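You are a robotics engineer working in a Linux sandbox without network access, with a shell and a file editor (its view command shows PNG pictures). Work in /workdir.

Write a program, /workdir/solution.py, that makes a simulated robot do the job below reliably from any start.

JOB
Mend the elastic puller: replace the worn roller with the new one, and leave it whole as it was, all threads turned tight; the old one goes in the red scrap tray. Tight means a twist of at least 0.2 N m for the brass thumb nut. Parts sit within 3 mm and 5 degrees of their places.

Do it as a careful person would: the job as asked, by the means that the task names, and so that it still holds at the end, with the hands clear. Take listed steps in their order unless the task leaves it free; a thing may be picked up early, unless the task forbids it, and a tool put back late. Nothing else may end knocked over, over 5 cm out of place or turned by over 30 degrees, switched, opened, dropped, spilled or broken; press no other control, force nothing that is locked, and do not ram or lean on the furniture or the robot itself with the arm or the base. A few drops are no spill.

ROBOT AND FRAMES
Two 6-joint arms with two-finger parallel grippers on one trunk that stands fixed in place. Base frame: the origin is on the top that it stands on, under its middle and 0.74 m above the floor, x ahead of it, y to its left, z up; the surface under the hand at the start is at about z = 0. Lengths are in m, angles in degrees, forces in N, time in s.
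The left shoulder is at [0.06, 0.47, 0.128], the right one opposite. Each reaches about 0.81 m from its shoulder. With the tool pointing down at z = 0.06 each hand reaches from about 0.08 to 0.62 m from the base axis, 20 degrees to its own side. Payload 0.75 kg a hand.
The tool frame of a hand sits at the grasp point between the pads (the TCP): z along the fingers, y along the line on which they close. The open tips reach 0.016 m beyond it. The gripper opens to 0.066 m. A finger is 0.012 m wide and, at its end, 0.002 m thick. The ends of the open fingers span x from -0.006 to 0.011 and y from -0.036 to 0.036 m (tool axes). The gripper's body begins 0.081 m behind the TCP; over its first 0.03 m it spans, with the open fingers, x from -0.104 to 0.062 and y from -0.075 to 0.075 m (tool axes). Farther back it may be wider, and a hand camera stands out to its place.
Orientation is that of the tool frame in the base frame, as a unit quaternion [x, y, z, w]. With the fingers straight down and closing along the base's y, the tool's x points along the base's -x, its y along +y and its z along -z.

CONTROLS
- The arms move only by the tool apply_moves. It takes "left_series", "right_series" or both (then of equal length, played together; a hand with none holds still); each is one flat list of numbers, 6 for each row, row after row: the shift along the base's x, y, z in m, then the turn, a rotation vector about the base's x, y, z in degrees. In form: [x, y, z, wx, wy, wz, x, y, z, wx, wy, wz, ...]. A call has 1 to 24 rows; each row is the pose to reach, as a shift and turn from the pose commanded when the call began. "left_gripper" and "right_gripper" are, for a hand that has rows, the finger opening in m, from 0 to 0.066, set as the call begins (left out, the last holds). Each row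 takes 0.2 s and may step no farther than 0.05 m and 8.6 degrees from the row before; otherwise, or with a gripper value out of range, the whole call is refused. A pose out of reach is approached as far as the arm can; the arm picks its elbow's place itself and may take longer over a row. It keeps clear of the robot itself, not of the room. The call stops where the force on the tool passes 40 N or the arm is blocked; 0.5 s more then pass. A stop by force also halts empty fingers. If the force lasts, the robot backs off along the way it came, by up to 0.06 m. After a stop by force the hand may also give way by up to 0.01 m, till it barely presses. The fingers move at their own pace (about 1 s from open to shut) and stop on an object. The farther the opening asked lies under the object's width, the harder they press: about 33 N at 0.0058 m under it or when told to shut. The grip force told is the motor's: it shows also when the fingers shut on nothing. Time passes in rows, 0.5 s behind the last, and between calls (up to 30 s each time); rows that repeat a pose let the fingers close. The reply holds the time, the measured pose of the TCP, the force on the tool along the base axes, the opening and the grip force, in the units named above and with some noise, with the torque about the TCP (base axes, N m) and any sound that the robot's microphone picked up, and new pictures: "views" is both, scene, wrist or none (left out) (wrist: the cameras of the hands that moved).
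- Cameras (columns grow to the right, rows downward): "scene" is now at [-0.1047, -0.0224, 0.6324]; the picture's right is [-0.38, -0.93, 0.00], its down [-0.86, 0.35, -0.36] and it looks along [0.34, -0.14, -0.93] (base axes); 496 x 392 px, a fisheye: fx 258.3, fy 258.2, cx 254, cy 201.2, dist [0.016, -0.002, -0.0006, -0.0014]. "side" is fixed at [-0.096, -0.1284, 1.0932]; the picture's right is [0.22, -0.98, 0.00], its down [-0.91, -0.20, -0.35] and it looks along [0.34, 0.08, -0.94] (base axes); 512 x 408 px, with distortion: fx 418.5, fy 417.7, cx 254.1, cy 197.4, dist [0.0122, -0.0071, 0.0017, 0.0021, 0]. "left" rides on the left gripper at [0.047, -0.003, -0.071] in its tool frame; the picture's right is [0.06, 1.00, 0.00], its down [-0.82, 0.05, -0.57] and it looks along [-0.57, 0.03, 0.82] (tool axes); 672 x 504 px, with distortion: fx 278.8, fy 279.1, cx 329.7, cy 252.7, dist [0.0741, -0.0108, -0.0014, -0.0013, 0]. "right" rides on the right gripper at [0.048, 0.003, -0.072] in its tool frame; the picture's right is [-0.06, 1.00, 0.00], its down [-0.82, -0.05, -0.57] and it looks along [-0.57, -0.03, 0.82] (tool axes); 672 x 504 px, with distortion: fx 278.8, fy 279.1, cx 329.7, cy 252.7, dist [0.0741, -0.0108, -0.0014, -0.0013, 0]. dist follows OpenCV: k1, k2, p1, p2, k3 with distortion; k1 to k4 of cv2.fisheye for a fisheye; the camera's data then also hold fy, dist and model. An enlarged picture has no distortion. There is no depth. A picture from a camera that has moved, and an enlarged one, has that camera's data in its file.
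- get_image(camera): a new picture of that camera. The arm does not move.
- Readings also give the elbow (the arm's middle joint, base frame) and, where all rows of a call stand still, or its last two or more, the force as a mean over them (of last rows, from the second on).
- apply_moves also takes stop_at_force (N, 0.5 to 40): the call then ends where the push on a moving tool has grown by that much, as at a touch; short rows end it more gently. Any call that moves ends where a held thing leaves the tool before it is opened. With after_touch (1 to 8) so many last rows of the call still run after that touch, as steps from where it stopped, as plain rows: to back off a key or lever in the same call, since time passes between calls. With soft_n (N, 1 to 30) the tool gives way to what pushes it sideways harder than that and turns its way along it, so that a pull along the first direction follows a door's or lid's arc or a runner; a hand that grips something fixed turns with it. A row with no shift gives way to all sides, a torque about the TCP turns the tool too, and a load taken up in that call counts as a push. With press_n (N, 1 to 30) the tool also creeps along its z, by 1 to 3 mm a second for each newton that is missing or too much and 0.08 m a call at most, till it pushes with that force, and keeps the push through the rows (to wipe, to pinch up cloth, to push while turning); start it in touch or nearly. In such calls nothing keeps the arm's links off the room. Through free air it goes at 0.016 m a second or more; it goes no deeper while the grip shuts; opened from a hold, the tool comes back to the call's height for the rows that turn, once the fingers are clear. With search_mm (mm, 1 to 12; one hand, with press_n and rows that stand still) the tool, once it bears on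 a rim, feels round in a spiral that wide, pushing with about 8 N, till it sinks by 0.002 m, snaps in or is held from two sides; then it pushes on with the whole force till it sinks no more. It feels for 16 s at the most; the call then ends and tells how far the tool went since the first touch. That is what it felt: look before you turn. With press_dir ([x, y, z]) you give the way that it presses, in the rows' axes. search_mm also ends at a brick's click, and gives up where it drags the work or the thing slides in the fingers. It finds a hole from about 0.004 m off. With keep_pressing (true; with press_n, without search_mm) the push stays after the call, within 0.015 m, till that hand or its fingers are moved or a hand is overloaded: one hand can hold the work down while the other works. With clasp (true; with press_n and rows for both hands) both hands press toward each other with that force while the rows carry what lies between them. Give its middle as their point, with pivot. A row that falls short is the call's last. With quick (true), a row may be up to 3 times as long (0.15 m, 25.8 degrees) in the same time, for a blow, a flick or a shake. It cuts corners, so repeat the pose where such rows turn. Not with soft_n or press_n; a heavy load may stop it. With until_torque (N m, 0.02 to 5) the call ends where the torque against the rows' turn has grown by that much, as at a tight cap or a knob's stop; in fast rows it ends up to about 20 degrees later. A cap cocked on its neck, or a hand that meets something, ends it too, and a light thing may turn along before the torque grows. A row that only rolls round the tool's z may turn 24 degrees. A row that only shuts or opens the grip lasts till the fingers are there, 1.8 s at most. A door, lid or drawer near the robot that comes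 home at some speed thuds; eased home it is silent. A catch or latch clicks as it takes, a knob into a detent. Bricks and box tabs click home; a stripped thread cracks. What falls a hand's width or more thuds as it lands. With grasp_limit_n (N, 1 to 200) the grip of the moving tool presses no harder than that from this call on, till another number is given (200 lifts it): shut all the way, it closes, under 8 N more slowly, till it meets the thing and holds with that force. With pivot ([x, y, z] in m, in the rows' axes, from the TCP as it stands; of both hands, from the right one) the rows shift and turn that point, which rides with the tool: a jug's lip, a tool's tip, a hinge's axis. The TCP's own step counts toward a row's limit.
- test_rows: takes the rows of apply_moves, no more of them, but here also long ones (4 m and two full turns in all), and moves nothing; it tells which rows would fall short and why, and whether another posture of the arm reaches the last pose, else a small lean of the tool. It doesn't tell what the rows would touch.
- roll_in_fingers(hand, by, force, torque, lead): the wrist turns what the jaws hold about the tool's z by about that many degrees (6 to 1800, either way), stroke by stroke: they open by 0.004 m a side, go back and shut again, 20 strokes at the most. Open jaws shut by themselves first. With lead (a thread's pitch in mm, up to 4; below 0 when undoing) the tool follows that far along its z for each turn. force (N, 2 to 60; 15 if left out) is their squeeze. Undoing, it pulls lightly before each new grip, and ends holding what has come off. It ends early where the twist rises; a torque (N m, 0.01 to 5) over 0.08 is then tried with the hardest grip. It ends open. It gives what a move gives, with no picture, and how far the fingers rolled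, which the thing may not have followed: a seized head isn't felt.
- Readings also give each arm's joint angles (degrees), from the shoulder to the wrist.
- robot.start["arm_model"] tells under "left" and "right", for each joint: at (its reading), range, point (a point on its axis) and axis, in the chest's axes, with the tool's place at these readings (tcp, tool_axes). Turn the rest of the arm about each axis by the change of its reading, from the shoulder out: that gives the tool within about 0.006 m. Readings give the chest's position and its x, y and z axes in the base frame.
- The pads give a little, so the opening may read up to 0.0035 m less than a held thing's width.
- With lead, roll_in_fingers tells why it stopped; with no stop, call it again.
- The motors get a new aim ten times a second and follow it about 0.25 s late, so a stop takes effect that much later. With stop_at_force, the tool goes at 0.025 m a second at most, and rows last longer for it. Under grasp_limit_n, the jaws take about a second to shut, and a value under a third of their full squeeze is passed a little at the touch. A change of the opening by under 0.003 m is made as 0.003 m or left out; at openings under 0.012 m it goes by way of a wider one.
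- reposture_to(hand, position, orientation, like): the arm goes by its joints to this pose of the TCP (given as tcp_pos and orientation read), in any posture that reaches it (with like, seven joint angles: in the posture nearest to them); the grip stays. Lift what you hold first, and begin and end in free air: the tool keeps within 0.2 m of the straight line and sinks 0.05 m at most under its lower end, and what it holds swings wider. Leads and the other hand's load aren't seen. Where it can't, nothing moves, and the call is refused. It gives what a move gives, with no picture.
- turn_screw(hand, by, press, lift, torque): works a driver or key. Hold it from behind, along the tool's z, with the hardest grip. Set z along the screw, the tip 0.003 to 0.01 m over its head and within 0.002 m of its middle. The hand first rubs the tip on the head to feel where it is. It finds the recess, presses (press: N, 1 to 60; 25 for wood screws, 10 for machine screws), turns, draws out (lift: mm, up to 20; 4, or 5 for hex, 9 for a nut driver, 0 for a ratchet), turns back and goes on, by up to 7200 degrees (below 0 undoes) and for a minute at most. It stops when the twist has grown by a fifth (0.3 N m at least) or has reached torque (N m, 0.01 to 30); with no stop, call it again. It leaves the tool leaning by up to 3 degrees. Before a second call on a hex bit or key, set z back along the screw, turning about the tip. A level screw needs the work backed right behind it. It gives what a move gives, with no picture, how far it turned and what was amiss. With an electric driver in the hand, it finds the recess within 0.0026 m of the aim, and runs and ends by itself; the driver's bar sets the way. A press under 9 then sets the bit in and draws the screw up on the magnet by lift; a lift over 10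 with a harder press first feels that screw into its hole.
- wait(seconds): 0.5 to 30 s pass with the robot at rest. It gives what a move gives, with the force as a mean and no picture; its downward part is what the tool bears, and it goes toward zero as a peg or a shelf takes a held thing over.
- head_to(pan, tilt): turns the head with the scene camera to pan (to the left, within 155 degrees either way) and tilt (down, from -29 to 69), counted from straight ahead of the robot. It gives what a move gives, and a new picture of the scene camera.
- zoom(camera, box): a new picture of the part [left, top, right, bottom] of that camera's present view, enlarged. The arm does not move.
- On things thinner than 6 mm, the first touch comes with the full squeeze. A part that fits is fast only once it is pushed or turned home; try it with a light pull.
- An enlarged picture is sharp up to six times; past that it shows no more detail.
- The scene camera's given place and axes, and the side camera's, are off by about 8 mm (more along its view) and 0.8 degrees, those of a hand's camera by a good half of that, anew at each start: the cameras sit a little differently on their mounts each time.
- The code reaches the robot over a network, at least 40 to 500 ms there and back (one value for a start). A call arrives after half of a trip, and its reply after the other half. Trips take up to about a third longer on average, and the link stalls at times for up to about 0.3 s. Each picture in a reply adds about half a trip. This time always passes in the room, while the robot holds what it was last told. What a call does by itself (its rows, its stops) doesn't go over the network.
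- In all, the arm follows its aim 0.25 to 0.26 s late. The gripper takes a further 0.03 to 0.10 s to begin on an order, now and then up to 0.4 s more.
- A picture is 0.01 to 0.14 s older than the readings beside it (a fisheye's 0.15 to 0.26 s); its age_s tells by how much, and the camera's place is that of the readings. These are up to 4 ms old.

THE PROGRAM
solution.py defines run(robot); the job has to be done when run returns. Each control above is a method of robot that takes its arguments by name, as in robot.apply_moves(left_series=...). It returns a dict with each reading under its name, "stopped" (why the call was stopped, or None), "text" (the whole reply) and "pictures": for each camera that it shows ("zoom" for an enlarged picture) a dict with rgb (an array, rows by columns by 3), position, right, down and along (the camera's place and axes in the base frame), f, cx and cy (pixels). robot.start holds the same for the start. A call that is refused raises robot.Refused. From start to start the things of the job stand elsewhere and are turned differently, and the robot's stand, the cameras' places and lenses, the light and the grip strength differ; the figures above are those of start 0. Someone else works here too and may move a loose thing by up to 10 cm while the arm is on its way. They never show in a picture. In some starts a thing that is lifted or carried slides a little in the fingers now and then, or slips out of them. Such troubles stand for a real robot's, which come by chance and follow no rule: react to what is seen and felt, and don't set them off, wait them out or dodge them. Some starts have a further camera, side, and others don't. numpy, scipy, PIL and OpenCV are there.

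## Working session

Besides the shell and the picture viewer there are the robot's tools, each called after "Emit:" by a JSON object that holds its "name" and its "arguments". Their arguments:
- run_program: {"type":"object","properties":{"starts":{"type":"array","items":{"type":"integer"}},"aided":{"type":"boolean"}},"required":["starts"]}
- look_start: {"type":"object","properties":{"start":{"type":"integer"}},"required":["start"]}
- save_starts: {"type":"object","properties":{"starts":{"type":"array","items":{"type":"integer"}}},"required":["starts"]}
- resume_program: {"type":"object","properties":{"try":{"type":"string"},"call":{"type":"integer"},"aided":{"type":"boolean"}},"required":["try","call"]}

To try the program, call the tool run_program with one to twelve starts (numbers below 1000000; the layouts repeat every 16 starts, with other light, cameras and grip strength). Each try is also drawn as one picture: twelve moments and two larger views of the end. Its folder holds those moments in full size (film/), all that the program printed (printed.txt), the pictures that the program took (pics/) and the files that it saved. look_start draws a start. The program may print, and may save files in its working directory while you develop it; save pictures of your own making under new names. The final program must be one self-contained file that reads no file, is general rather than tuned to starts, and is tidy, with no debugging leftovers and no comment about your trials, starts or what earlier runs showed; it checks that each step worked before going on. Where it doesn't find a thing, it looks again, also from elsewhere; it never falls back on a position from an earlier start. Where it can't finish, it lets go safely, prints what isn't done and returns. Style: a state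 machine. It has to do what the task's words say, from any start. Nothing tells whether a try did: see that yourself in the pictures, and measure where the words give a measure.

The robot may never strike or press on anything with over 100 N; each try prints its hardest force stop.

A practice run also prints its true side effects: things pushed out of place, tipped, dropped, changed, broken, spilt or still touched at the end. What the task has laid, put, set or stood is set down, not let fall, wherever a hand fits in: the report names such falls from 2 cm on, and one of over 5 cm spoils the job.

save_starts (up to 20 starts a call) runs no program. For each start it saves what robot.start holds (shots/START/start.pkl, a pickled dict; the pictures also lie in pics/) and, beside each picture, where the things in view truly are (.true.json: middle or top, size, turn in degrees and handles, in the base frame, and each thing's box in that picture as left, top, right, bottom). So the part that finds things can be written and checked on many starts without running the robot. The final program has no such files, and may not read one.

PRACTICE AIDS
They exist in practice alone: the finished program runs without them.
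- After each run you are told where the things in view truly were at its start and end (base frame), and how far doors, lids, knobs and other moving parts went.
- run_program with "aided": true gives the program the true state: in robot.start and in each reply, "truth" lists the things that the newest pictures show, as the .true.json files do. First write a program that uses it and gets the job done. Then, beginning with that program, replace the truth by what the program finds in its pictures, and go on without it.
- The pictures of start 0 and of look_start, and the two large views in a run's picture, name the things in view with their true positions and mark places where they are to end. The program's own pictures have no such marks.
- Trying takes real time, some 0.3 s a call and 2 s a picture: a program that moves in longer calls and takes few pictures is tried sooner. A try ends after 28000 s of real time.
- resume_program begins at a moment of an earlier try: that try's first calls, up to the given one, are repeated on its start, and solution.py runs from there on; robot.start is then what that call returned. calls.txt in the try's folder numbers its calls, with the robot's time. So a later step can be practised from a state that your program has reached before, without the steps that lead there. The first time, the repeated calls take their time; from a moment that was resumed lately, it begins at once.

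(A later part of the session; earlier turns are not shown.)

Emit:
{"name": "run_program", "arguments": {"starts": [300,301,302,303,304,305,306,307,308,309,310,311], "aided": false}}

```text
start 300: the program ran to its end; ended at 1531 s after 836 calls; force stops 0; side effects: none; picture: runs/046_start300/film.png
truly, at the start (base frame, m): new roller middle [0.197, -0.062, 0.013], turned 23.0 degrees; side flange middle [0.345, -0.16, 0.098], turned -90.0 degrees; bearing bridge middle [0.345, -0.16, 0.111], turned -90.0 degrees; brass thumb nut middle [0.345, -0.106, 0.125], turned -90.0 degrees; brass thumb nut middle [0.345, -0.214, 0.125], turned -90.0 degrees; hand wheel middle [0.345, -0.16, 0.128], turned -90.0 degrees; worn roller middle [0.345, -0.16, 0.079], turned -90.0 degrees; red scrap tray top [0.218, -0.206, 0.004], turned -20.0 degrees; cartridge heater middle [0.358, 0.375, 0.03], turned -90.0 degrees; cartridge heater middle [0.322, 0.375, 0.03], turned -90.0 degrees; elastic puller leaflet middle [0.538, -0.262, 0.133], turned -99.0 degrees; cartridge heater middle [0.286, 0.375, 0.03], turned -90.0 degrees; scrap tray middle [0.218, -0.206, 0.015], turned -20.0 degrees; cup die leaflet middle [0.604, 0.235, 0.133], turned -90.0 degrees; blue-tipped underwire middle [0.304, 0.833, 0.062], turned -50.0 degrees
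truly, at the end (base frame, m): new roller middle [0.345, -0.16, 0.079], turned 1.0 degrees; side flange middle [0.345, -0.16, 0.098], turned 16.0 degrees; bearing bridge middle [0.345, -0.16, 0.111], turned -90.0 degrees; brass thumb nut middle [0.345, -0.106, 0.125], turned 126.0 degrees; brass thumb nut middle [0.345, -0.214, 0.125], turned 120.0 degrees; hand wheel middle [0.345, -0.16, 0.128], turned -91.0 degrees; worn roller middle [0.218, -0.204, 0.017], turned -50.0 degrees; red scrap tray top [0.218, -0.206, 0.004], turned -20.0 degrees; cartridge heater middle [0.358, 0.375, 0.03], turned -90.0 degrees; cartridge heater middle [0.322, 0.375, 0.03], turned -90.0 degrees; cartridge heater middle [0.286, 0.375, 0.03], turned -90.0 degrees; scrap tray middle [0.218, -0.206, 0.015], turned -20.0 degrees; elastic puller leaflet middle [0.538, -0.262, 0.133], turned -99.0 degrees; cup die leaflet middle [0.604, 0.235, 0.133], turned -90.0 degrees; blue-tipped underwire middle [0.304, 0.833, 0.062], turned -50.0 degrees
pick_up: the bridge is not where it was
The puller is mended.

start 301: the program ran to its end; ended at 1492 s after 836 calls; force stops 0; side effects: none; picture: runs/046_start301/film.png
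truly, at the start (base frame, m): new roller middle [0.2, -0.032, 0.013], turned -114.0 degrees; side flange middle [0.295, -0.11, 0.098], turned -90.0 degrees; bearing bridge middle [0.295, -0.11, 0.111], turned -90.0 degrees; brass thumb nut middle [0.295, -0.056, 0.125], turned -90.0 degrees; brass thumb nut middle [0.295, -0.164, 0.125], turned -90.0 degrees; hand wheel middle [0.295, -0.11, 0.128], turned -90.0 degrees; worn roller middle [0.295, -0.11, 0.079], turned -90.0 degrees; red scrap tray top [0.116, -0.198, 0.004], turned -59.0 degrees; cartridge heater middle [0.308, 0.425, 0.03], turned -90.0 degrees; cartridge heater middle [0.272, 0.425, 0.03], turned -90.0 degrees; elastic puller leaflet middle [0.464, -0.231, 0.133], turned -91.0 degrees; cartridge heater middle [0.236, 0.425, 0.03], turned -90.0 degrees; cup die leaflet middle [0.554, 0.285, 0.133], turned -90.0 degrees; scrap tray middle [0.116, -0.198, 0.015], turned -59.0 degrees; ceramic spacer middle [0.285, 0.16, 0.014], turned -90.0 degrees; ceramic spacer middle [0.23, 0.16, 0.014], turned -90.0 degrees
truly, at the end (base frame, m): new roller middle [0.295, -0.11, 0.079], turned -90.0 degrees; side flange middle [0.295, -0.11, 0.098], turned -74.0 degrees; bearing bridge middle [0.295, -0.11, 0.111], turned -90.0 degrees; brass thumb nut middle [0.295, -0.056, 0.125], turned 135.0 degrees; brass thumb nut middle [0.295, -0.164, 0.125], turned 157.0 degrees; hand wheel middle [0.295, -0.11, 0.128], turned -90.0 degrees; worn roller middle [0.117, -0.195, 0.017], turned -44.0 degrees; red scrap tray top [0.116, -0.197, 0.004], turned -59.0 degrees; cartridge heater middle [0.308, 0.425, 0.03], turned -90.0 degrees; cartridge heater middle [0.272, 0.425, 0.03], turned -90.0 degrees; elastic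 puller leaflet middle [0.464, -0.231, 0.133], turned -91.0 degrees; cartridge heater middle [0.236, 0.425, 0.03], turned -90.0 degrees; cup die leaflet middle [0.554, 0.285, 0.133], turned -90.0 degrees; scrap tray middle [0.116, -0.197, 0.015], turned -59.0 degrees; ceramic spacer middle [0.285, 0.16, 0.014], turned -90.0 degrees; ceramic spacer middle [0.23, 0.16, 0.014], turned -90.0 degrees
The puller is mended.

start 302: the program ran to its end; ended at 1560 s after 816 calls; force stops 0; side effects: none; picture: runs/046_start302/film.png
truly, at the start (base frame, m): new roller middle [0.245, -0.224, 0.013], turned -55.0 degrees; side flange middle [0.295, -0.11, 0.098], turned -90.0 degrees; bearing bridge middle [0.295, -0.11, 0.111], turned -90.0 degrees; brass thumb nut middle [0.295, -0.056, 0.125], turned -90.0 degrees; brass thumb nut middle [0.295, -0.164, 0.125], turned -90.0 degrees; hand wheel middle [0.295, -0.11, 0.128], turned -90.0 degrees; worn roller middle [0.295, -0.11, 0.079], turned -90.0 degrees; red scrap tray top [0.129, -0.202, 0.004], turned 18.0 degrees; cartridge heater middle [0.308, 0.425, 0.03], turned -90.0 degrees; cartridge heater middle [0.272, 0.425, 0.03], turned -90.0 degrees; cartridge heater middle [0.236, 0.425, 0.03], turned -90.0 degrees; elastic puller leaflet middle [0.531, -0.275, 0.133], turned -81.0 degrees; cup die leaflet middle [0.554, 0.285, 0.133], turned -90.0 degrees; scrap tray middle [0.129, -0.202, 0.015], turned 18.0 degrees; ceramic spacer middle [0.285, 0.16, 0.014], turned -90.0 degrees; ceramic spacer middle [0.23, 0.16, 0.014], turned -90.0 degrees
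truly, at the end (base frame, m): new roller middle [0.295, -0.11, 0.079], turned 90.0 degrees; side flange middle [0.295, -0.11, 0.098], turned -90.0 degrees; bearing bridge middle [0.295, -0.11, 0.111], turned -90.0 degrees; brass thumb nut middle [0.295, -0.056, 0.125], turned 127.0 degrees; brass thumb nut middle [0.295, -0.164, 0.125], turned 139.0 degrees; hand wheel middle [0.295, -0.11, 0.128], turned -90.0 degrees; worn roller middle [0.129, -0.202, 0.017], turned -12.0 degrees; red scrap tray top [0.129, -0.202, 0.004], turned 18.0 degrees; cartridge heater middle [0.308, 0.425, 0.03], turned -90.0 degrees; cartridge heater middle [0.272, 0.425, 0.03], turned -90.0 degrees; cartridge heater middle [0.236, 0.425, 0.03], turned -90.0 degrees; elastic puller leaflet middle [0.531, -0.275, 0.133], turned -81.0 degrees; scrap tray middle [0.129, -0.202, 0.015], turned 18.0 degrees; cup die leaflet middle [0.554, 0.285, 0.133], turned -90.0 degrees; ceramic spacer middle [0.285, 0.16, 0.014], turned -90.0 degrees; ceramic spacer middle [0.23, 0.16, 0.014], turned -90.0 degrees
The puller is mended.

start 303: the program ran to its end; ended at 1852 s after 1012 calls; force stops 0; side effects: none; picture: runs/046_start303/film.png
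truly, at the start (base frame, m): new roller middle [0.26, 0.03, 0.013], turned -92.0 degrees; side flange middle [0.295, -0.11, 0.098], turned -90.0 degrees; bearing bridge middle [0.295, -0.11, 0.111], turned -90.0 degrees; brass thumb nut middle [0.295, -0.056, 0.125], turned -90.0 degrees; brass thumb nut middle [0.295, -0.164, 0.125], turned -90.0 degrees; hand wheel middle [0.295, -0.11, 0.128], turned -90.0 degrees; worn roller middle [0.295, -0.11, 0.079], turned -90.0 degrees; red scrap tray top [0.162, -0.19, 0.004], turned -77.0 degrees; elastic puller leaflet middle [0.471, -0.293, 0.133], turned -83.0 degrees; cartridge heater middle [0.308, 0.425, 0.03], turned -90.0 degrees; cartridge heater middle [0.272, 0.425, 0.03], turned -90.0 degrees; cartridge heater middle [0.236, 0.425, 0.03], turned -90.0 degrees; cup die leaflet middle [0.554, 0.285, 0.133], turned -90.0 degrees; scrap tray middle [0.162, -0.19, 0.015], turned -77.0 degrees; ceramic spacer middle [0.285, 0.16, 0.014], turned -90.0 degrees
truly, at the end (base frame, m): new roller middle [0.295, -0.11, 0.079], turned -180.0 degrees; side flange middle [0.295, -0.11, 0.098], turned -82.0 degrees; bearing bridge middle [0.296, -0.11, 0.111], turned -90.0 degrees; brass thumb nut middle [0.295, -0.056, 0.125], turned 145.0 degrees; brass thumb nut middle [0.295, -0.164, 0.125], turned -126.0 degrees; hand wheel middle [0.295, -0.11, 0.128], turned -73.0 degrees; worn roller middle [0.162, -0.189, 0.017], turned -48.0 degrees; red scrap tray top [0.162, -0.19, 0.004], turned -77.0 degrees; cartridge heater middle [0.308, 0.425, 0.03], turned -90.0 degrees; elastic puller leaflet middle [0.471, -0.293, 0.133], turned -83.0 degrees; cartridge heater middle [0.272, 0.425, 0.03], turned -90.0 degrees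; cartridge heater middle [0.236, 0.425, 0.03], turned -90.0 degrees; cup die leaflet middle [0.554, 0.285, 0.133], turned -90.0 degrees; scrap tray middle [0.162, -0.19, 0.015], turned -77.0 degrees; ceramic spacer middle [0.285, 0.16, 0.014], turned -90.0 degrees
pick_up: the right thumb nut is not where it was
put_on: the right thumb nut has slid in the fingers
put_on: a move was stopped: stopped in row 4 (right hand): the held thing left the tool; the commanded pose is now the measured one
The puller is mended.

start 304: the program ran to its end; ended at 1339 s after 763 calls; force stops 0; side effects: none; picture: runs/046_start304/film.png
truly, at the start (base frame, m): new roller middle [0.282, 0.016, 0.013], turned 30.0 degrees; side flange middle [0.295, -0.11, 0.098], turned -90.0 degrees; bearing bridge middle [0.295, -0.11, 0.111], turned -90.0 degrees; brass thumb nut middle [0.295, -0.056, 0.125], turned -90.0 degrees; brass thumb nut middle [0.295, -0.164, 0.125], turned -90.0 degrees; hand wheel middle [0.295, -0.11, 0.128], turned -90.0 degrees; worn roller middle [0.295, -0.11, 0.079], turned -90.0 degrees; red scrap tray top [0.156, -0.19, 0.004], turned 148.0 degrees; cartridge heater middle [0.308, 0.425, 0.03], turned -90.0 degrees; cartridge heater middle [0.272, 0.425, 0.03], turned -90.0 degrees; cartridge heater middle [0.236, 0.425, 0.03], turned -90.0 degrees; cup die leaflet middle [0.554, 0.285, 0.133], turned -90.0 degrees; elastic puller leaflet middle [0.519, -0.174, 0.133], turned -96.0 degrees; scrap tray middle [0.156, -0.19, 0.015], turned 148.0 degrees; ceramic spacer middle [0.285, 0.16, 0.014], turned -90.0 degrees; ceramic spacer middle [0.23, 0.16, 0.014], turned -90.0 degrees
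truly, at the end (base frame, m): new roller middle [0.295, -0.11, 0.079], turned 0.0 degrees; side flange middle [0.295, -0.11, 0.098], turned -90.0 degrees; bearing bridge middle [0.295, -0.11, 0.111], turned -90.0 degrees; brass thumb nut middle [0.295, -0.056, 0.125], turned 129.0 degrees; brass thumb nut middle [0.295, -0.164, 0.125], turned 134.0 degrees; hand wheel middle [0.295, -0.11, 0.128], turned -90.0 degrees; worn roller middle [0.155, -0.19, 0.017], turned -45.0 degrees; red scrap tray top [0.156, -0.19, 0.004], turned 148.0 degrees; cartridge heater middle [0.308, 0.425, 0.03], turned -90.0 degrees; cartridge heater middle [0.272, 0.425, 0.03], turned -90.0 degrees; cartridge heater middle [0.236, 0.425, 0.03], turned -90.0 degrees; cup die leaflet middle [0.554, 0.285, 0.133], turned -90.0 degrees; scrap tray middle [0.156, -0.19, 0.015], turned 148.0 degrees; elastic puller leaflet middle [0.519, -0.174, 0.133], turned -96.0 degrees; ceramic spacer middle [0.285, 0.16, 0.014], turned -90.0 degrees; ceramic spacer middle [0.23, 0.16, 0.014], turned -90.0 degrees
The puller is mended.

start 305: the program ran to its end; ended at 1569 s after 896 calls; force stops 0; side effects: none; picture: runs/046_start305/film.png
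truly, at the start (base frame, m): new roller middle [0.345, 0.016, 0.013], turned -22.0 degrees; side flange middle [0.295, -0.11, 0.098], turned -90.0 degrees; bearing bridge middle [0.295, -0.11, 0.111], turned -90.0 degrees; brass thumb nut middle [0.295, -0.056, 0.125], turned -90.0 degrees; brass thumb nut middle [0.295, -0.164, 0.125], turned -90.0 degrees; hand wheel middle [0.295, -0.11, 0.128], turned -90.0 degrees; worn roller middle [0.295, -0.11, 0.079], turned -90.0 degrees; red scrap tray top [0.172, -0.095, 0.004], turned 27.0 degrees; cartridge heater middle [0.308, 0.425, 0.03], turned -90.0 degrees; cartridge heater middle [0.272, 0.425, 0.03], turned -90.0 degrees; elastic puller leaflet middle [0.521, -0.273, 0.133], turned -93.0 degrees; cartridge heater middle [0.236, 0.425, 0.03], turned -90.0 degrees; cup die leaflet middle [0.554, 0.285, 0.133], turned -90.0 degrees; scrap tray middle [0.172, -0.095, 0.015], turned 27.0 degrees; ceramic spacer middle [0.285, 0.16, 0.014], turned -90.0 degrees; ceramic spacer middle [0.23, 0.16, 0.014], turned -90.0 degrees
truly, at the end (base frame, m): new roller middle [0.295, -0.11, 0.079], turned 90.0 degrees; side flange middle [0.295, -0.11, 0.098], turned -86.0 degrees; bearing bridge middle [0.295, -0.111, 0.111], turned -91.0 degrees; brass thumb nut middle [0.295, -0.056, 0.125], turned -127.0 degrees; brass thumb nut middle [0.295, -0.164, 0.125], turned 131.0 degrees; hand wheel middle [0.295, -0.11, 0.128], turned -150.0 degrees; worn roller middle [0.172, -0.094, 0.017], turned -3.0 degrees; red scrap tray top [0.172, -0.094, 0.004], turned 27.0 degrees; cartridge heater middle [0.308, 0.425, 0.03], turned -90.0 degrees; cartridge heater middle [0.272, 0.425, 0.03], turned -90.0 degrees; cartridge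 heater middle [0.236, 0.425, 0.03], turned -90.0 degrees; cup die leaflet middle [0.554, 0.285, 0.133], turned -90.0 degrees; elastic puller leaflet middle [0.521, -0.273, 0.133], turned -93.0 degrees; scrap tray middle [0.172, -0.094, 0.015], turned 27.0 degrees; ceramic spacer middle [0.285, 0.16, 0.014], turned -90.0 degrees; ceramic spacer middle [0.23, 0.16, 0.014], turned -90.0 degrees
take_off: a move was stopped: stopped in row 5 (right hand): the held thing left the tool; the commanded pose is now the measured one
put_on: the left thumb nut has slid in the fingers
The puller is mended.

start 306: the program ran to its end; ended at 1533 s after 821 calls; force stops 0; side effects: none; picture: runs/046_start306/film.png
truly, at the start (base frame, m): new roller middle [0.414, -0.105, 0.013], turned -99.0 degrees; side flange middle [0.345, -0.16, 0.098], turned -90.0 degrees; bearing bridge middle [0.345, -0.16, 0.111], turned -90.0 degrees; brass thumb nut middle [0.345, -0.106, 0.125], turned -90.0 degrees; brass thumb nut middle [0.345, -0.214, 0.125], turned -90.0 degrees; hand wheel middle [0.345, -0.16, 0.128], turned -90.0 degrees; worn roller middle [0.345, -0.16, 0.079], turned -90.0 degrees; red scrap tray top [0.21, -0.151, 0.004], turned 149.0 degrees; cartridge heater middle [0.358, 0.375, 0.03], turned -90.0 degrees; cartridge heater middle [0.322, 0.375, 0.03], turned -90.0 degrees; cartridge heater middle [0.286, 0.375, 0.03], turned -90.0 degrees; elastic puller leaflet middle [0.599, -0.325, 0.133], turned -94.0 degrees; cup die leaflet middle [0.604, 0.235, 0.133], turned -90.0 degrees; scrap tray middle [0.21, -0.151, 0.015], turned 149.0 degrees; blue-tipped underwire middle [0.304, 0.833, 0.062], turned -50.0 degrees
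truly, at the end (base frame, m): new roller middle [0.345, -0.16, 0.079], turned 90.0 degrees; side flange middle [0.345, -0.16, 0.098], turned -91.0 degrees; bearing bridge middle [0.345, -0.161, 0.111], turned -90.0 degrees; brass thumb nut middle [0.345, -0.106, 0.125], turned 141.0 degrees; brass thumb nut middle [0.345, -0.214, 0.125], turned 157.0 degrees; hand wheel middle [0.345, -0.16, 0.128], turned -90.0 degrees; worn roller middle [0.209, -0.151, 0.017], turned -60.0 degrees; red scrap tray top [0.21, -0.151, 0.004], turned 149.0 degrees; cartridge heater middle [0.358, 0.375, 0.03], turned -90.0 degrees; cartridge heater middle [0.322, 0.375, 0.03], turned -90.0 degrees; cartridge heater middle [0.286, 0.375, 0.03], turned -90.0 degrees; scrap tray middle [0.21, -0.151, 0.015], turned 149.0 degrees; cup die leaflet middle [0.604, 0.235, 0.133], turned -90.0 degrees; elastic puller leaflet middle [0.599, -0.325, 0.133], turned -94.0 degrees; blue-tipped underwire middle [0.304, 0.833, 0.062], turned -50.0 degrees
The puller is mended.

start 307: the program ran to its end; ended at 1410 s after 834 calls; force stops 0; side effects: none; picture: runs/046_start307/film.png
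truly, at the start (base frame, m): new roller middle [0.25, -0.121, 0.013], turned -29.0 degrees; side flange middle [0.345, -0.11, 0.098], turned -90.0 degrees; bearing bridge middle [0.345, -0.11, 0.111], turned -90.0 degrees; brass thumb nut middle [0.345, -0.056, 0.125], turned -90.0 degrees; brass thumb nut middle [0.345, -0.164, 0.125], turned -90.0 degrees; hand wheel middle [0.345, -0.11, 0.128], turned -90.0 degrees; worn roller middle [0.345, -0.11, 0.079], turned -90.0 degrees; red scrap tray top [0.378, -0.305, 0.004], turned 67.0 degrees; cartridge heater middle [0.358, 0.425, 0.03], turned -90.0 degrees; cartridge heater middle [0.322, 0.425, 0.03], turned -90.0 degrees; cartridge heater middle [0.286, 0.425, 0.03], turned -90.0 degrees; scrap tray middle [0.378, -0.305, 0.015], turned 67.0 degrees; cup die leaflet middle [0.604, 0.285, 0.133], turned -90.0 degrees; elastic puller leaflet middle [0.605, -0.264, 0.133], turned -90.0 degrees; ceramic spacer middle [0.335, 0.16, 0.014], turned -90.0 degrees; ceramic spacer middle [0.28, 0.16, 0.014], turned -90.0 degrees
truly, at the end (base frame, m): new roller middle [0.345, -0.11, 0.079], turned 178.0 degrees; side flange middle [0.345, -0.11, 0.098], turned -89.0 degrees; bearing bridge middle [0.345, -0.11, 0.111], turned -90.0 degrees; brass thumb nut middle [0.345, -0.056, 0.125], turned 123.0 degrees; brass thumb nut middle [0.345, -0.164, 0.125], turned 140.0 degrees; hand wheel middle [0.345, -0.11, 0.128], turned -164.0 degrees; worn roller middle [0.378, -0.304, 0.017], turned -97.0 degrees; red scrap tray top [0.378, -0.305, 0.004], turned 67.0 degrees; cartridge heater middle [0.358, 0.425, 0.03], turned -90.0 degrees; cartridge heater middle [0.322, 0.425, 0.03], turned -90.0 degrees; cartridge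 heater middle [0.286, 0.425, 0.03], turned -90.0 degrees; scrap tray middle [0.378, -0.305, 0.015], turned 67.0 degrees; cup die leaflet middle [0.604, 0.285, 0.133], turned -90.0 degrees; elastic puller leaflet middle [0.605, -0.264, 0.133], turned -90.0 degrees; ceramic spacer middle [0.335, 0.16, 0.014], turned -90.0 degrees; ceramic spacer middle [0.28, 0.16, 0.014], turned -90.0 degrees
The puller is mended.

start 308: the program ran to its end; ended at 1595 s after 853 calls; force stops 0; side effects: none; picture: runs/046_start308/film.png
truly, at the start (base frame, m): new roller middle [0.21, -0.113, 0.013], turned 128.0 degrees; side flange middle [0.345, -0.11, 0.098], turned -90.0 degrees; bearing bridge middle [0.345, -0.11, 0.111], turned -90.0 degrees; brass thumb nut middle [0.345, -0.056, 0.125], turned -90.0 degrees; brass thumb nut middle [0.345, -0.164, 0.125], turned -90.0 degrees; hand wheel middle [0.345, -0.11, 0.128], turned -90.0 degrees; worn roller middle [0.345, -0.11, 0.079], turned -90.0 degrees; red scrap tray top [0.421, -0.199, 0.004], turned -91.0 degrees; cartridge heater middle [0.358, 0.425, 0.03], turned -90.0 degrees; cartridge heater middle [0.322, 0.425, 0.03], turned -90.0 degrees; cartridge heater middle [0.286, 0.425, 0.03], turned -90.0 degrees; cup die leaflet middle [0.604, 0.285, 0.133], turned -90.0 degrees; scrap tray middle [0.421, -0.199, 0.015], turned -91.0 degrees; elastic puller leaflet middle [0.589, -0.249, 0.133], turned -92.0 degrees; ceramic spacer middle [0.335, 0.16, 0.014], turned -90.0 degrees; ceramic spacer middle [0.28, 0.16, 0.014], turned -90.0 degrees
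truly, at the end (base frame, m): new roller middle [0.345, -0.11, 0.079], turned 90.0 degrees; side flange middle [0.345, -0.11, 0.098], turned 15.0 degrees; bearing bridge middle [0.345, -0.11, 0.111], turned -90.0 degrees; brass thumb nut middle [0.345, -0.056, 0.125], turned 132.0 degrees; brass thumb nut middle [0.345, -0.164, 0.125], turned 129.0 degrees; hand wheel middle [0.345, -0.11, 0.128], turned -104.0 degrees; worn roller middle [0.423, -0.198, 0.017], turned -121.0 degrees; red scrap tray top [0.421, -0.199, 0.004], turned -91.0 degrees; cartridge heater middle [0.358, 0.425, 0.03], turned -90.0 degrees; cartridge heater middle [0.322, 0.425, 0.03], turned -90.0 degrees; cartridge heater middle [0.286, 0.425, 0.03], turned -90.0 degrees; cup die leaflet middle [0.604, 0.285, 0.133], turned -90.0 degrees; scrap tray middle [0.421, -0.199, 0.015], turned -91.0 degrees; elastic puller leaflet middle [0.589, -0.249, 0.133], turned -92.0 degrees; ceramic spacer middle [0.335, 0.16, 0.014], turned -90.0 degrees; ceramic spacer middle [0.28, 0.16, 0.014], turned -90.0 degrees
The puller is mended.

start 309: the program ran to its end; ended at 1697 s after 953 calls; force stops 0; side effects: none; picture: runs/046_start309/film.png
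truly, at the start (base frame, m): new roller middle [0.211, 0.037, 0.013], turned -50.0 degrees; side flange middle [0.295, -0.11, 0.098], turned -90.0 degrees; bearing bridge middle [0.295, -0.11, 0.111], turned -90.0 degrees; brass thumb nut middle [0.295, -0.056, 0.125], turned -90.0 degrees; brass thumb nut middle [0.295, -0.164, 0.125], turned -90.0 degrees; hand wheel middle [0.295, -0.11, 0.128], turned -90.0 degrees; worn roller middle [0.295, -0.11, 0.079], turned -90.0 degrees; red scrap tray top [0.115, -0.154, 0.004], turned 18.0 degrees; cartridge heater middle [0.308, 0.425, 0.03], turned -90.0 degrees; elastic puller leaflet middle [0.491, -0.213, 0.133], turned -86.0 degrees; cartridge heater middle [0.272, 0.425, 0.03], turned -90.0 degrees; cartridge heater middle [0.236, 0.425, 0.03], turned -90.0 degrees; cup die leaflet middle [0.554, 0.285, 0.133], turned -90.0 degrees; scrap tray middle [0.115, -0.154, 0.015], turned 18.0 degrees; ceramic spacer middle [0.285, 0.16, 0.014], turned -90.0 degrees; ceramic spacer middle [0.23, 0.16, 0.014], turned -90.0 degrees
truly, at the end (base frame, m): new roller middle [0.295, -0.11, 0.079], turned 0.0 degrees; side flange middle [0.295, -0.11, 0.098], turned -67.0 degrees; bearing bridge middle [0.295, -0.11, 0.111], turned -90.0 degrees; brass thumb nut middle [0.295, -0.056, 0.125], turned 19.0 degrees; brass thumb nut middle [0.295, -0.164, 0.125], turned -137.0 degrees; hand wheel middle [0.295, -0.11, 0.128], turned -90.0 degrees; worn roller middle [0.115, -0.154, 0.017], turned -11.0 degrees; red scrap tray top [0.115, -0.154, 0.004], turned 18.0 degrees; cartridge heater middle [0.308, 0.425, 0.03], turned -90.0 degrees; cartridge heater middle [0.272, 0.425, 0.03], turned -90.0 degrees; cartridge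 heater middle [0.236, 0.425, 0.03], turned -90.0 degrees; cup die leaflet middle [0.554, 0.285, 0.133], turned -90.0 degrees; elastic puller leaflet middle [0.491, -0.213, 0.133], turned -86.0 degrees; scrap tray middle [0.115, -0.154, 0.015], turned 18.0 degrees; ceramic spacer middle [0.285, 0.16, 0.014], turned -90.0 degrees; ceramic spacer middle [0.23, 0.16, 0.014], turned -90.0 degrees
pick_up: a move was stopped: stopped in row 7 (right hand): the held thing left the tool; the commanded pose is now the measured one
The puller is mended.

start 310: the program ran to its end; ended at 1419 s after 815 calls; force stops 0; side effects: none; picture: runs/046_start310/film.png
truly, at the start (base frame, m): new roller middle [0.191, -0.069, 0.013], turned 155.0 degrees; side flange middle [0.295, -0.11, 0.098], turned -90.0 degrees; bearing bridge middle [0.295, -0.11, 0.111], turned -90.0 degrees; brass thumb nut middle [0.295, -0.056, 0.125], turned -90.0 degrees; brass thumb nut middle [0.295, -0.164, 0.125], turned -90.0 degrees; hand wheel middle [0.295, -0.11, 0.128], turned -90.0 degrees; worn roller middle [0.295, -0.11, 0.079], turned -90.0 degrees; red scrap tray top [0.191, -0.21, 0.004], turned -89.0 degrees; cartridge heater middle [0.308, 0.425, 0.03], turned -90.0 degrees; cartridge heater middle [0.272, 0.425, 0.03], turned -90.0 degrees; cartridge heater middle [0.236, 0.425, 0.03], turned -90.0 degrees; elastic puller leaflet middle [0.524, -0.253, 0.133], turned -79.0 degrees; scrap tray middle [0.191, -0.21, 0.015], turned -89.0 degrees; cup die leaflet middle [0.554, 0.285, 0.133], turned -90.0 degrees; ceramic spacer middle [0.285, 0.16, 0.014], turned -90.0 degrees; ceramic spacer middle [0.23, 0.16, 0.014], turned -90.0 degrees
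truly, at the end (base frame, m): new roller middle [0.295, -0.11, 0.079], turned 179.0 degrees; side flange middle [0.295, -0.11, 0.098], turned -104.0 degrees; bearing bridge middle [0.295, -0.11, 0.111], turned -90.0 degrees; brass thumb nut middle [0.295, -0.056, 0.125], turned 128.0 degrees; brass thumb nut middle [0.295, -0.164, 0.125], turned 128.0 degrees; hand wheel middle [0.295, -0.11, 0.128], turned -91.0 degrees; worn roller middle [0.192, -0.208, 0.017], turned -104.0 degrees; red scrap tray top [0.191, -0.21, 0.004], turned -89.0 degrees; cartridge heater middle [0.308, 0.425, 0.03], turned -90.0 degrees; cartridge heater middle [0.272, 0.425, 0.03], turned -90.0 degrees; cartridge heater middle [0.236, 0.425, 0.03], turned -90.0 degrees; scrap tray middle [0.191, -0.21, 0.015], turned -89.0 degrees; elastic puller leaflet middle [0.524, -0.253, 0.133], turned -79.0 degrees; cup die leaflet middle [0.554, 0.285, 0.133], turned -90.0 degrees; ceramic spacer middle [0.285, 0.16, 0.014], turned -90.0 degrees; ceramic spacer middle [0.23, 0.16, 0.014], turned -90.0 degrees
examine: the new roller is not where it seemed to be
The puller is mended.

start 311: the program ran to its end; ended at 1387 s after 817 calls; force stops 0; side effects: none; picture: runs/046_start311/film.png
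truly, at the start (base frame, m): new roller middle [0.145, -0.023, 0.013], turned -50.0 degrees; side flange middle [0.295, -0.11, 0.098], turned -90.0 degrees; bearing bridge middle [0.295, -0.11, 0.111], turned -90.0 degrees; brass thumb nut middle [0.295, -0.056, 0.125], turned -90.0 degrees; brass thumb nut middle [0.295, -0.164, 0.125], turned -90.0 degrees; hand wheel middle [0.295, -0.11, 0.128], turned -90.0 degrees; worn roller middle [0.295, -0.11, 0.079], turned -90.0 degrees; red scrap tray top [0.141, -0.189, 0.004], turned -103.0 degrees; cartridge heater middle [0.308, 0.425, 0.03], turned -90.0 degrees; cartridge heater middle [0.272, 0.425, 0.03], turned -90.0 degrees; cartridge heater middle [0.236, 0.425, 0.03], turned -90.0 degrees; elastic puller leaflet middle [0.526, -0.296, 0.133], turned -92.0 degrees; cup die leaflet middle [0.554, 0.285, 0.133], turned -90.0 degrees; scrap tray middle [0.141, -0.189, 0.015], turned -103.0 degrees; ceramic spacer middle [0.285, 0.16, 0.014], turned -90.0 degrees
truly, at the end (base frame, m): new roller middle [0.295, -0.11, 0.079], turned -90.0 degrees; side flange middle [0.295, -0.11, 0.098], turned -90.0 degrees; bearing bridge middle [0.296, -0.11, 0.111], turned -90.0 degrees; brass thumb nut middle [0.295, -0.056, 0.125], turned 128.0 degrees; brass thumb nut middle [0.295, -0.164, 0.125], turned 153.0 degrees; hand wheel middle [0.295, -0.11, 0.128], turned -150.0 degrees; worn roller middle [0.142, -0.188, 0.017], turned -73.0 degrees; red scrap tray top [0.141, -0.189, 0.004], turned -103.0 degrees; cartridge heater middle [0.308, 0.425, 0.03], turned -90.0 degrees; cartridge heater middle [0.272, 0.425, 0.03], turned -90.0 degrees; cartridge heater middle [0.236, 0.425, 0.03], turned -90.0 degrees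; cup die leaflet middle [0.554, 0.285, 0.133], turned -90.0 degrees; elastic puller leaflet middle [0.526, -0.296, 0.133], turned -92.0 degrees; scrap tray middle [0.141, -0.189, 0.015], turned -103.0 degrees; ceramic spacer middle [0.285, 0.16, 0.014], turned -90.0 degrees
The puller is mended.
```

```bash
cd /workdir; grep -n -A8 "def on_level" src/*.py; grep -rn "on_level" dev/*.py | head -3; ls runs/046_start309 | head; head -3 runs/046_start309/calls.txt | cut -c1-400; tail -n 3 runs/046_start309/calls.txt | cut -c1-400; grep -c . runs/046_start309/calls.txt; grep -il "snap" runs/046_start*/*.txt | wc -l
```

```text
src/30_vision.py:64:    def on_level(self, camera, pixels, z):
src/30_vision.py-65-        """Where these pixels lie if they show something at height z."""
src/30_vision.py-66-        rays = self.rays(pixels) @ camera[:3, :3].T
src/30_vision.py-67-        return camera[:3, 3] + rays * ((z - camera[2, 3]) / np.minimum(rays[:, 2:], -1e-3))
src/30_vision.py-68-
src/30_vision.py-69-    def shows(self, pixels, border=3):
src/30_vision.py-70-        return ((pixels >= border) & (pixels <= [self.width - 1 - border, self.height - 1 - border])).all(-1)
src/30_vision.py-71-
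src/30_vision.py-72-    @staticmethod
calls.txt
film
film.png
pics
printed.txt
solution.py
1 1.4 s head_to
2 5.2 s reposture_to
3 7.6 s apply_moves
951 1691.7 s apply_moves
952 1691.8 s get_image
953 1696.7 s apply_moves
953
0
```

View /workdir/runs/046_start309/film.png

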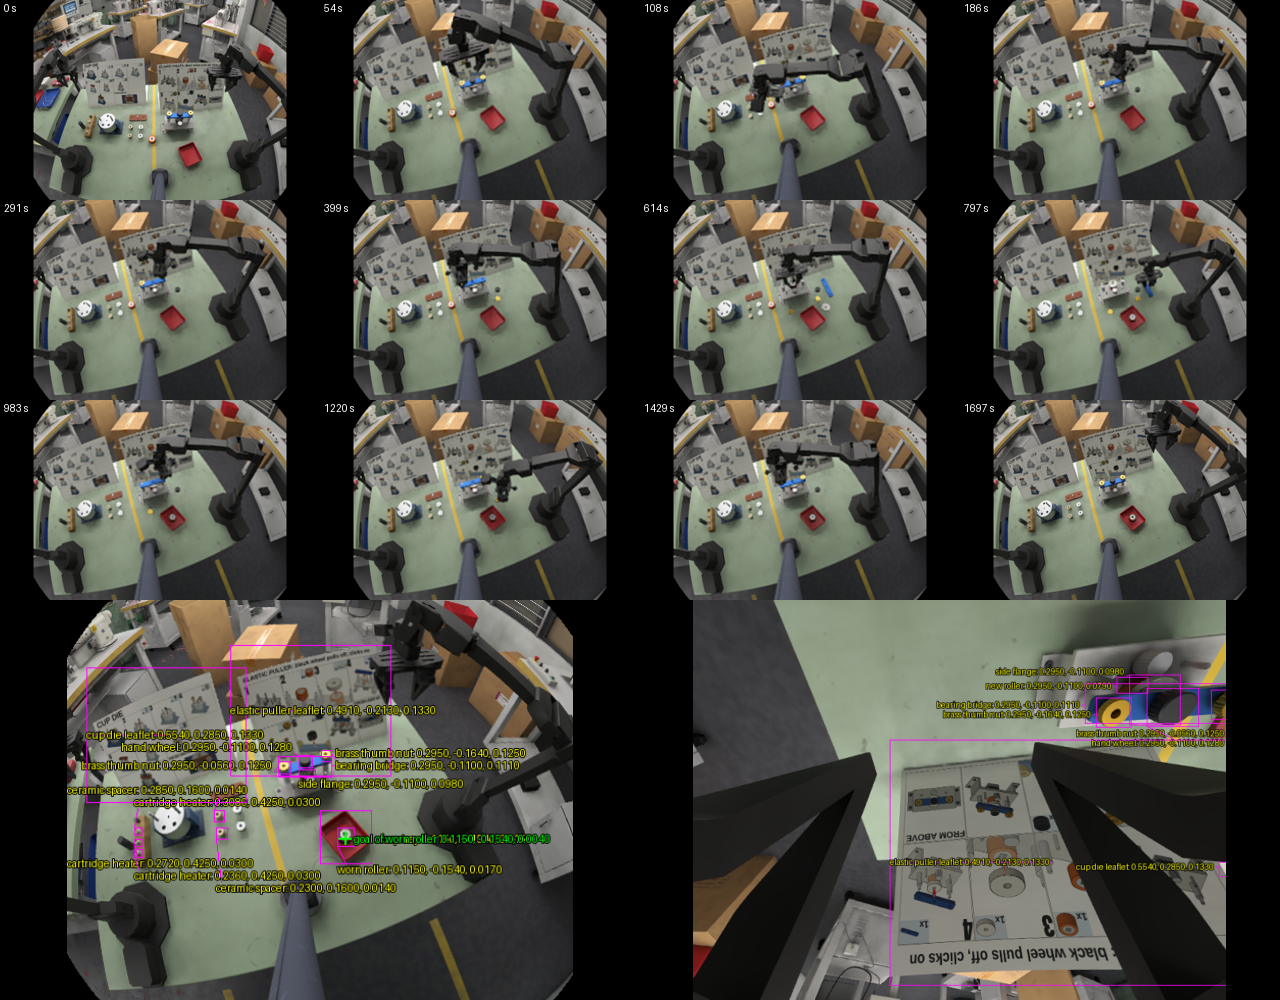

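```bash
cd /workdir; sed -n 1,82p src/30_vision.py; grep -n "rays(\|\.rays" src/*.py
```

```text
# ---------------------------------------------------------------- pictures

class View:
    """One picture with its lens, and its camera's pose as the robot tells it.

    `tints` holds for each pixel the logarithms of red over green, of blue over green, and of green.
    """

    def __init__(self, picture):
        self.rgb = picture["rgb"]
        self.height, self.width = self.rgb.shape[:2]
        self.focal = np.array([picture["f"], picture.get("fy", picture["f"])], float)
        self.centre = np.array([picture["cx"], picture["cy"]], float)
        self.fisheye = picture.get("model") == "fisheye"
        self.dist = np.array(picture.get("dist", np.zeros(5)), float)
        axes = np.c_[picture["right"], picture["down"], picture["along"]]
        self.told = pose(np.array(picture["position"]) * 1000, Rotation.from_matrix(axes).as_matrix())
        self.smooth = cv2.GaussianBlur(self.rgb.astype(np.float32), (0, 0), 0.6)
        red, green, blue = np.moveaxis(np.log(cv2.GaussianBlur(self.smooth, (0, 0), 0.8) + 10), 2, 0)
        self.tints = np.dstack([red - green, blue - green, green])
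        self.set_tone(np.log(self.smooth + 120))

    def set_tone(self, tone):
        """`tone` is the picture in which edges are sought; `grain` holds the cosine and sine of twice their direction."""
        soft = cv2.GaussianBlur(tone, (0, 0), 1.2)
        gx, gy = (cv2.Sobel(soft, cv2.CV_32F, *order) / 8 for order in ((1, 0), (0, 1)))
        xx, xy, yy = (gx * gx).sum(2), (gx * gy).sum(2), (gy * gy).sum(2)
        power = xx + yy + 1e-9
        clear = ((np.sqrt(power) - 0.008) / 0.035).clip(0, 1) / power
        self.tone, self.grain = tone, [cv2.GaussianBlur(m * clear, (0, 0), 1.2) for m in (xx - yy, 2 * xy)]

    def by_redness(self):
        """The same view with edges only where the red changes."""
        view = copy(self)
        redness = np.log((self.smooth[..., :1] + 10) / (self.smooth[..., 1:].mean(2, keepdims=True) + 10))
        view.set_tone(0.5 * redness.clip(0.1, 0.55).repeat(3, 2))
        return view

    def project(self, points):
        """Pixels of points that are given in the camera's frame."""
        points = np.atleast_2d(points)
        depth = np.maximum(points[:, 2], 1e-3)
        x, y = points[:, 0] / depth, points[:, 1] / depth
        r2 = x * x + y * y
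        if self.fisheye:
            r = np.sqrt(r2) + 1e-12
            angle = np.arctan(r)
            scale = angle * (1 + sum(k * angle ** (2 * i + 2) for i, k in enumerate(self.dist[:4]))) / r
            return np.c_[x * scale, y * scale] * self.focal + self.centre
        k1, k2, p1, p2, k3 = self.dist
        r2 = np.minimum(r2, 4.0)
        scale = 1 + r2 * (k1 + r2 * (k2 + r2 * k3))
        return np.c_[x * scale + 2 * p1 * x * y + p2 * (r2 + 2 * x * x),
                     y * scale + p1 * (r2 + 2 * y * y) + 2 * p2 * x * y] * self.focal + self.centre

    def rays(self, pixels):
        """Lines of sight, in the camera's frame, through these pixels."""
        pixels = np.asarray(pixels, float).reshape(-1, 1, 2)
        lens = np.array([[self.focal[0], 0, self.centre[0]], [0, self.focal[1], self.centre[1]], [0, 0, 1]])
        undo = cv2.fisheye.undistortPoints if self.fisheye else cv2.undistortPoints
        flat = undo(pixels, lens, self.dist[:4] if self.fisheye else self.dist).reshape(-1, 2)
        return np.c_[flat, np.ones(len(flat))]

    def on_level(self, camera, pixels, z):
        """Where these pixels lie if they show something at height z."""
        rays = self.rays(pixels) @ camera[:3, :3].T
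        return camera[:3, 3] + rays * ((z - camera[2, 3]) / np.minimum(rays[:, 2:], -1e-3))

    def shows(self, pixels, border=3):
        return ((pixels >= border) & (pixels <= [self.width - 1 - border, self.height - 1 - border])).all(-1)

    @staticmethod
    def sample(image, pixels):
        pixels = pixels.astype(np.float32)
        return cv2.remap(image, pixels[..., 0], pixels[..., 1], cv2.INTER_LINEAR, borderMode=cv2.BORDER_REPLICATE)


def covered(points, covers):
    """Which of these points in the camera's frame lie behind a cover: a shape, its pose in that frame, and a margin."""
    hidden = np.zeros(len(points), bool)
    for shape, where, margin in covers:
        back = inv(where)
src/30_vision.py:56:    def rays(self, pixels):
src/30_vision.py:66:        rays = self.rays(pixels) @ camera[:3, :3].T
src/30_vision.py:114:        beside = [carry(back, 2000 * view.rays(self.pixels + side * self.normals)) for side in (-2, 2)]
src/30_vision.py:192:            ray = view.rays(view.project(middle) + [u - radius, v - radius])[0]
```

```bash
cd /workdir; sed -i '64,68d' src/30_vision.py; diff -r dev/src_046 src; ./build.sh final; cp -r src dev/src_047; python3 - <<'E'
import ast,re
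s=open('/workdir/solution.py').read();t=ast.parse(s)
defs={n.name for n in ast.walk(t) if isinstance(n,(ast.FunctionDef,ast.ClassDef))}
loads={n.id for n in ast.walk(t) if isinstance(n,ast.Name) and isinstance(n.ctx,ast.Load)}|{n.attr for n in ast.walk(t) if isinstance(n,ast.Attribute) and isinstance(n.ctx,ast.Load)}
print('defs unused',defs-loads)
print('attrs unread',{n.attr for n in ast.walk(t) if isinstance(n,ast.Attribute) and isinstance(n.ctx,ast.Store)}-loads)
for f in ast.walk(t):
    if isinstance(f,ast.FunctionDef):
        l={n.id for n in ast.walk(f) if isinstance(n,ast.Name) and isinstance(n.ctx,ast.Load)}
        st={n.id for n in ast.walk(f) if isinstance(n,ast.Name) and isinstance(n.ctx,ast.Store)}|{a.arg for a in f.args.args}
        if st-l-{'_','self'}: print(f.name,st-l-{'_','self'})
print('consts',{x.id for n in ast.walk(t) if isinstance(n,ast.Assign) for tg in n.targets for x in ast.walk(tg) if isinstance(x,ast.Name) and x.id.isupper()}-loads)
E
md5sum solution.py
```

```text
diff -r dev/src_046/30_vision.py src/30_vision.py
64,68d63
<     def on_level(self, camera, pixels, z):
<         """Where these pixels lie if they show something at height z."""
<         rays = self.rays(pixels) @ camera[:3, :3].T
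<         return camera[:3, 3] + rays * ((z - camera[2, 3]) / np.minimum(rays[:, 2:], -1e-3))
< 
defs unused set()
attrs unread set()
consts set()
ed1acbfc8d25a6d330acfc0fc9ac29d0  solution.py
```

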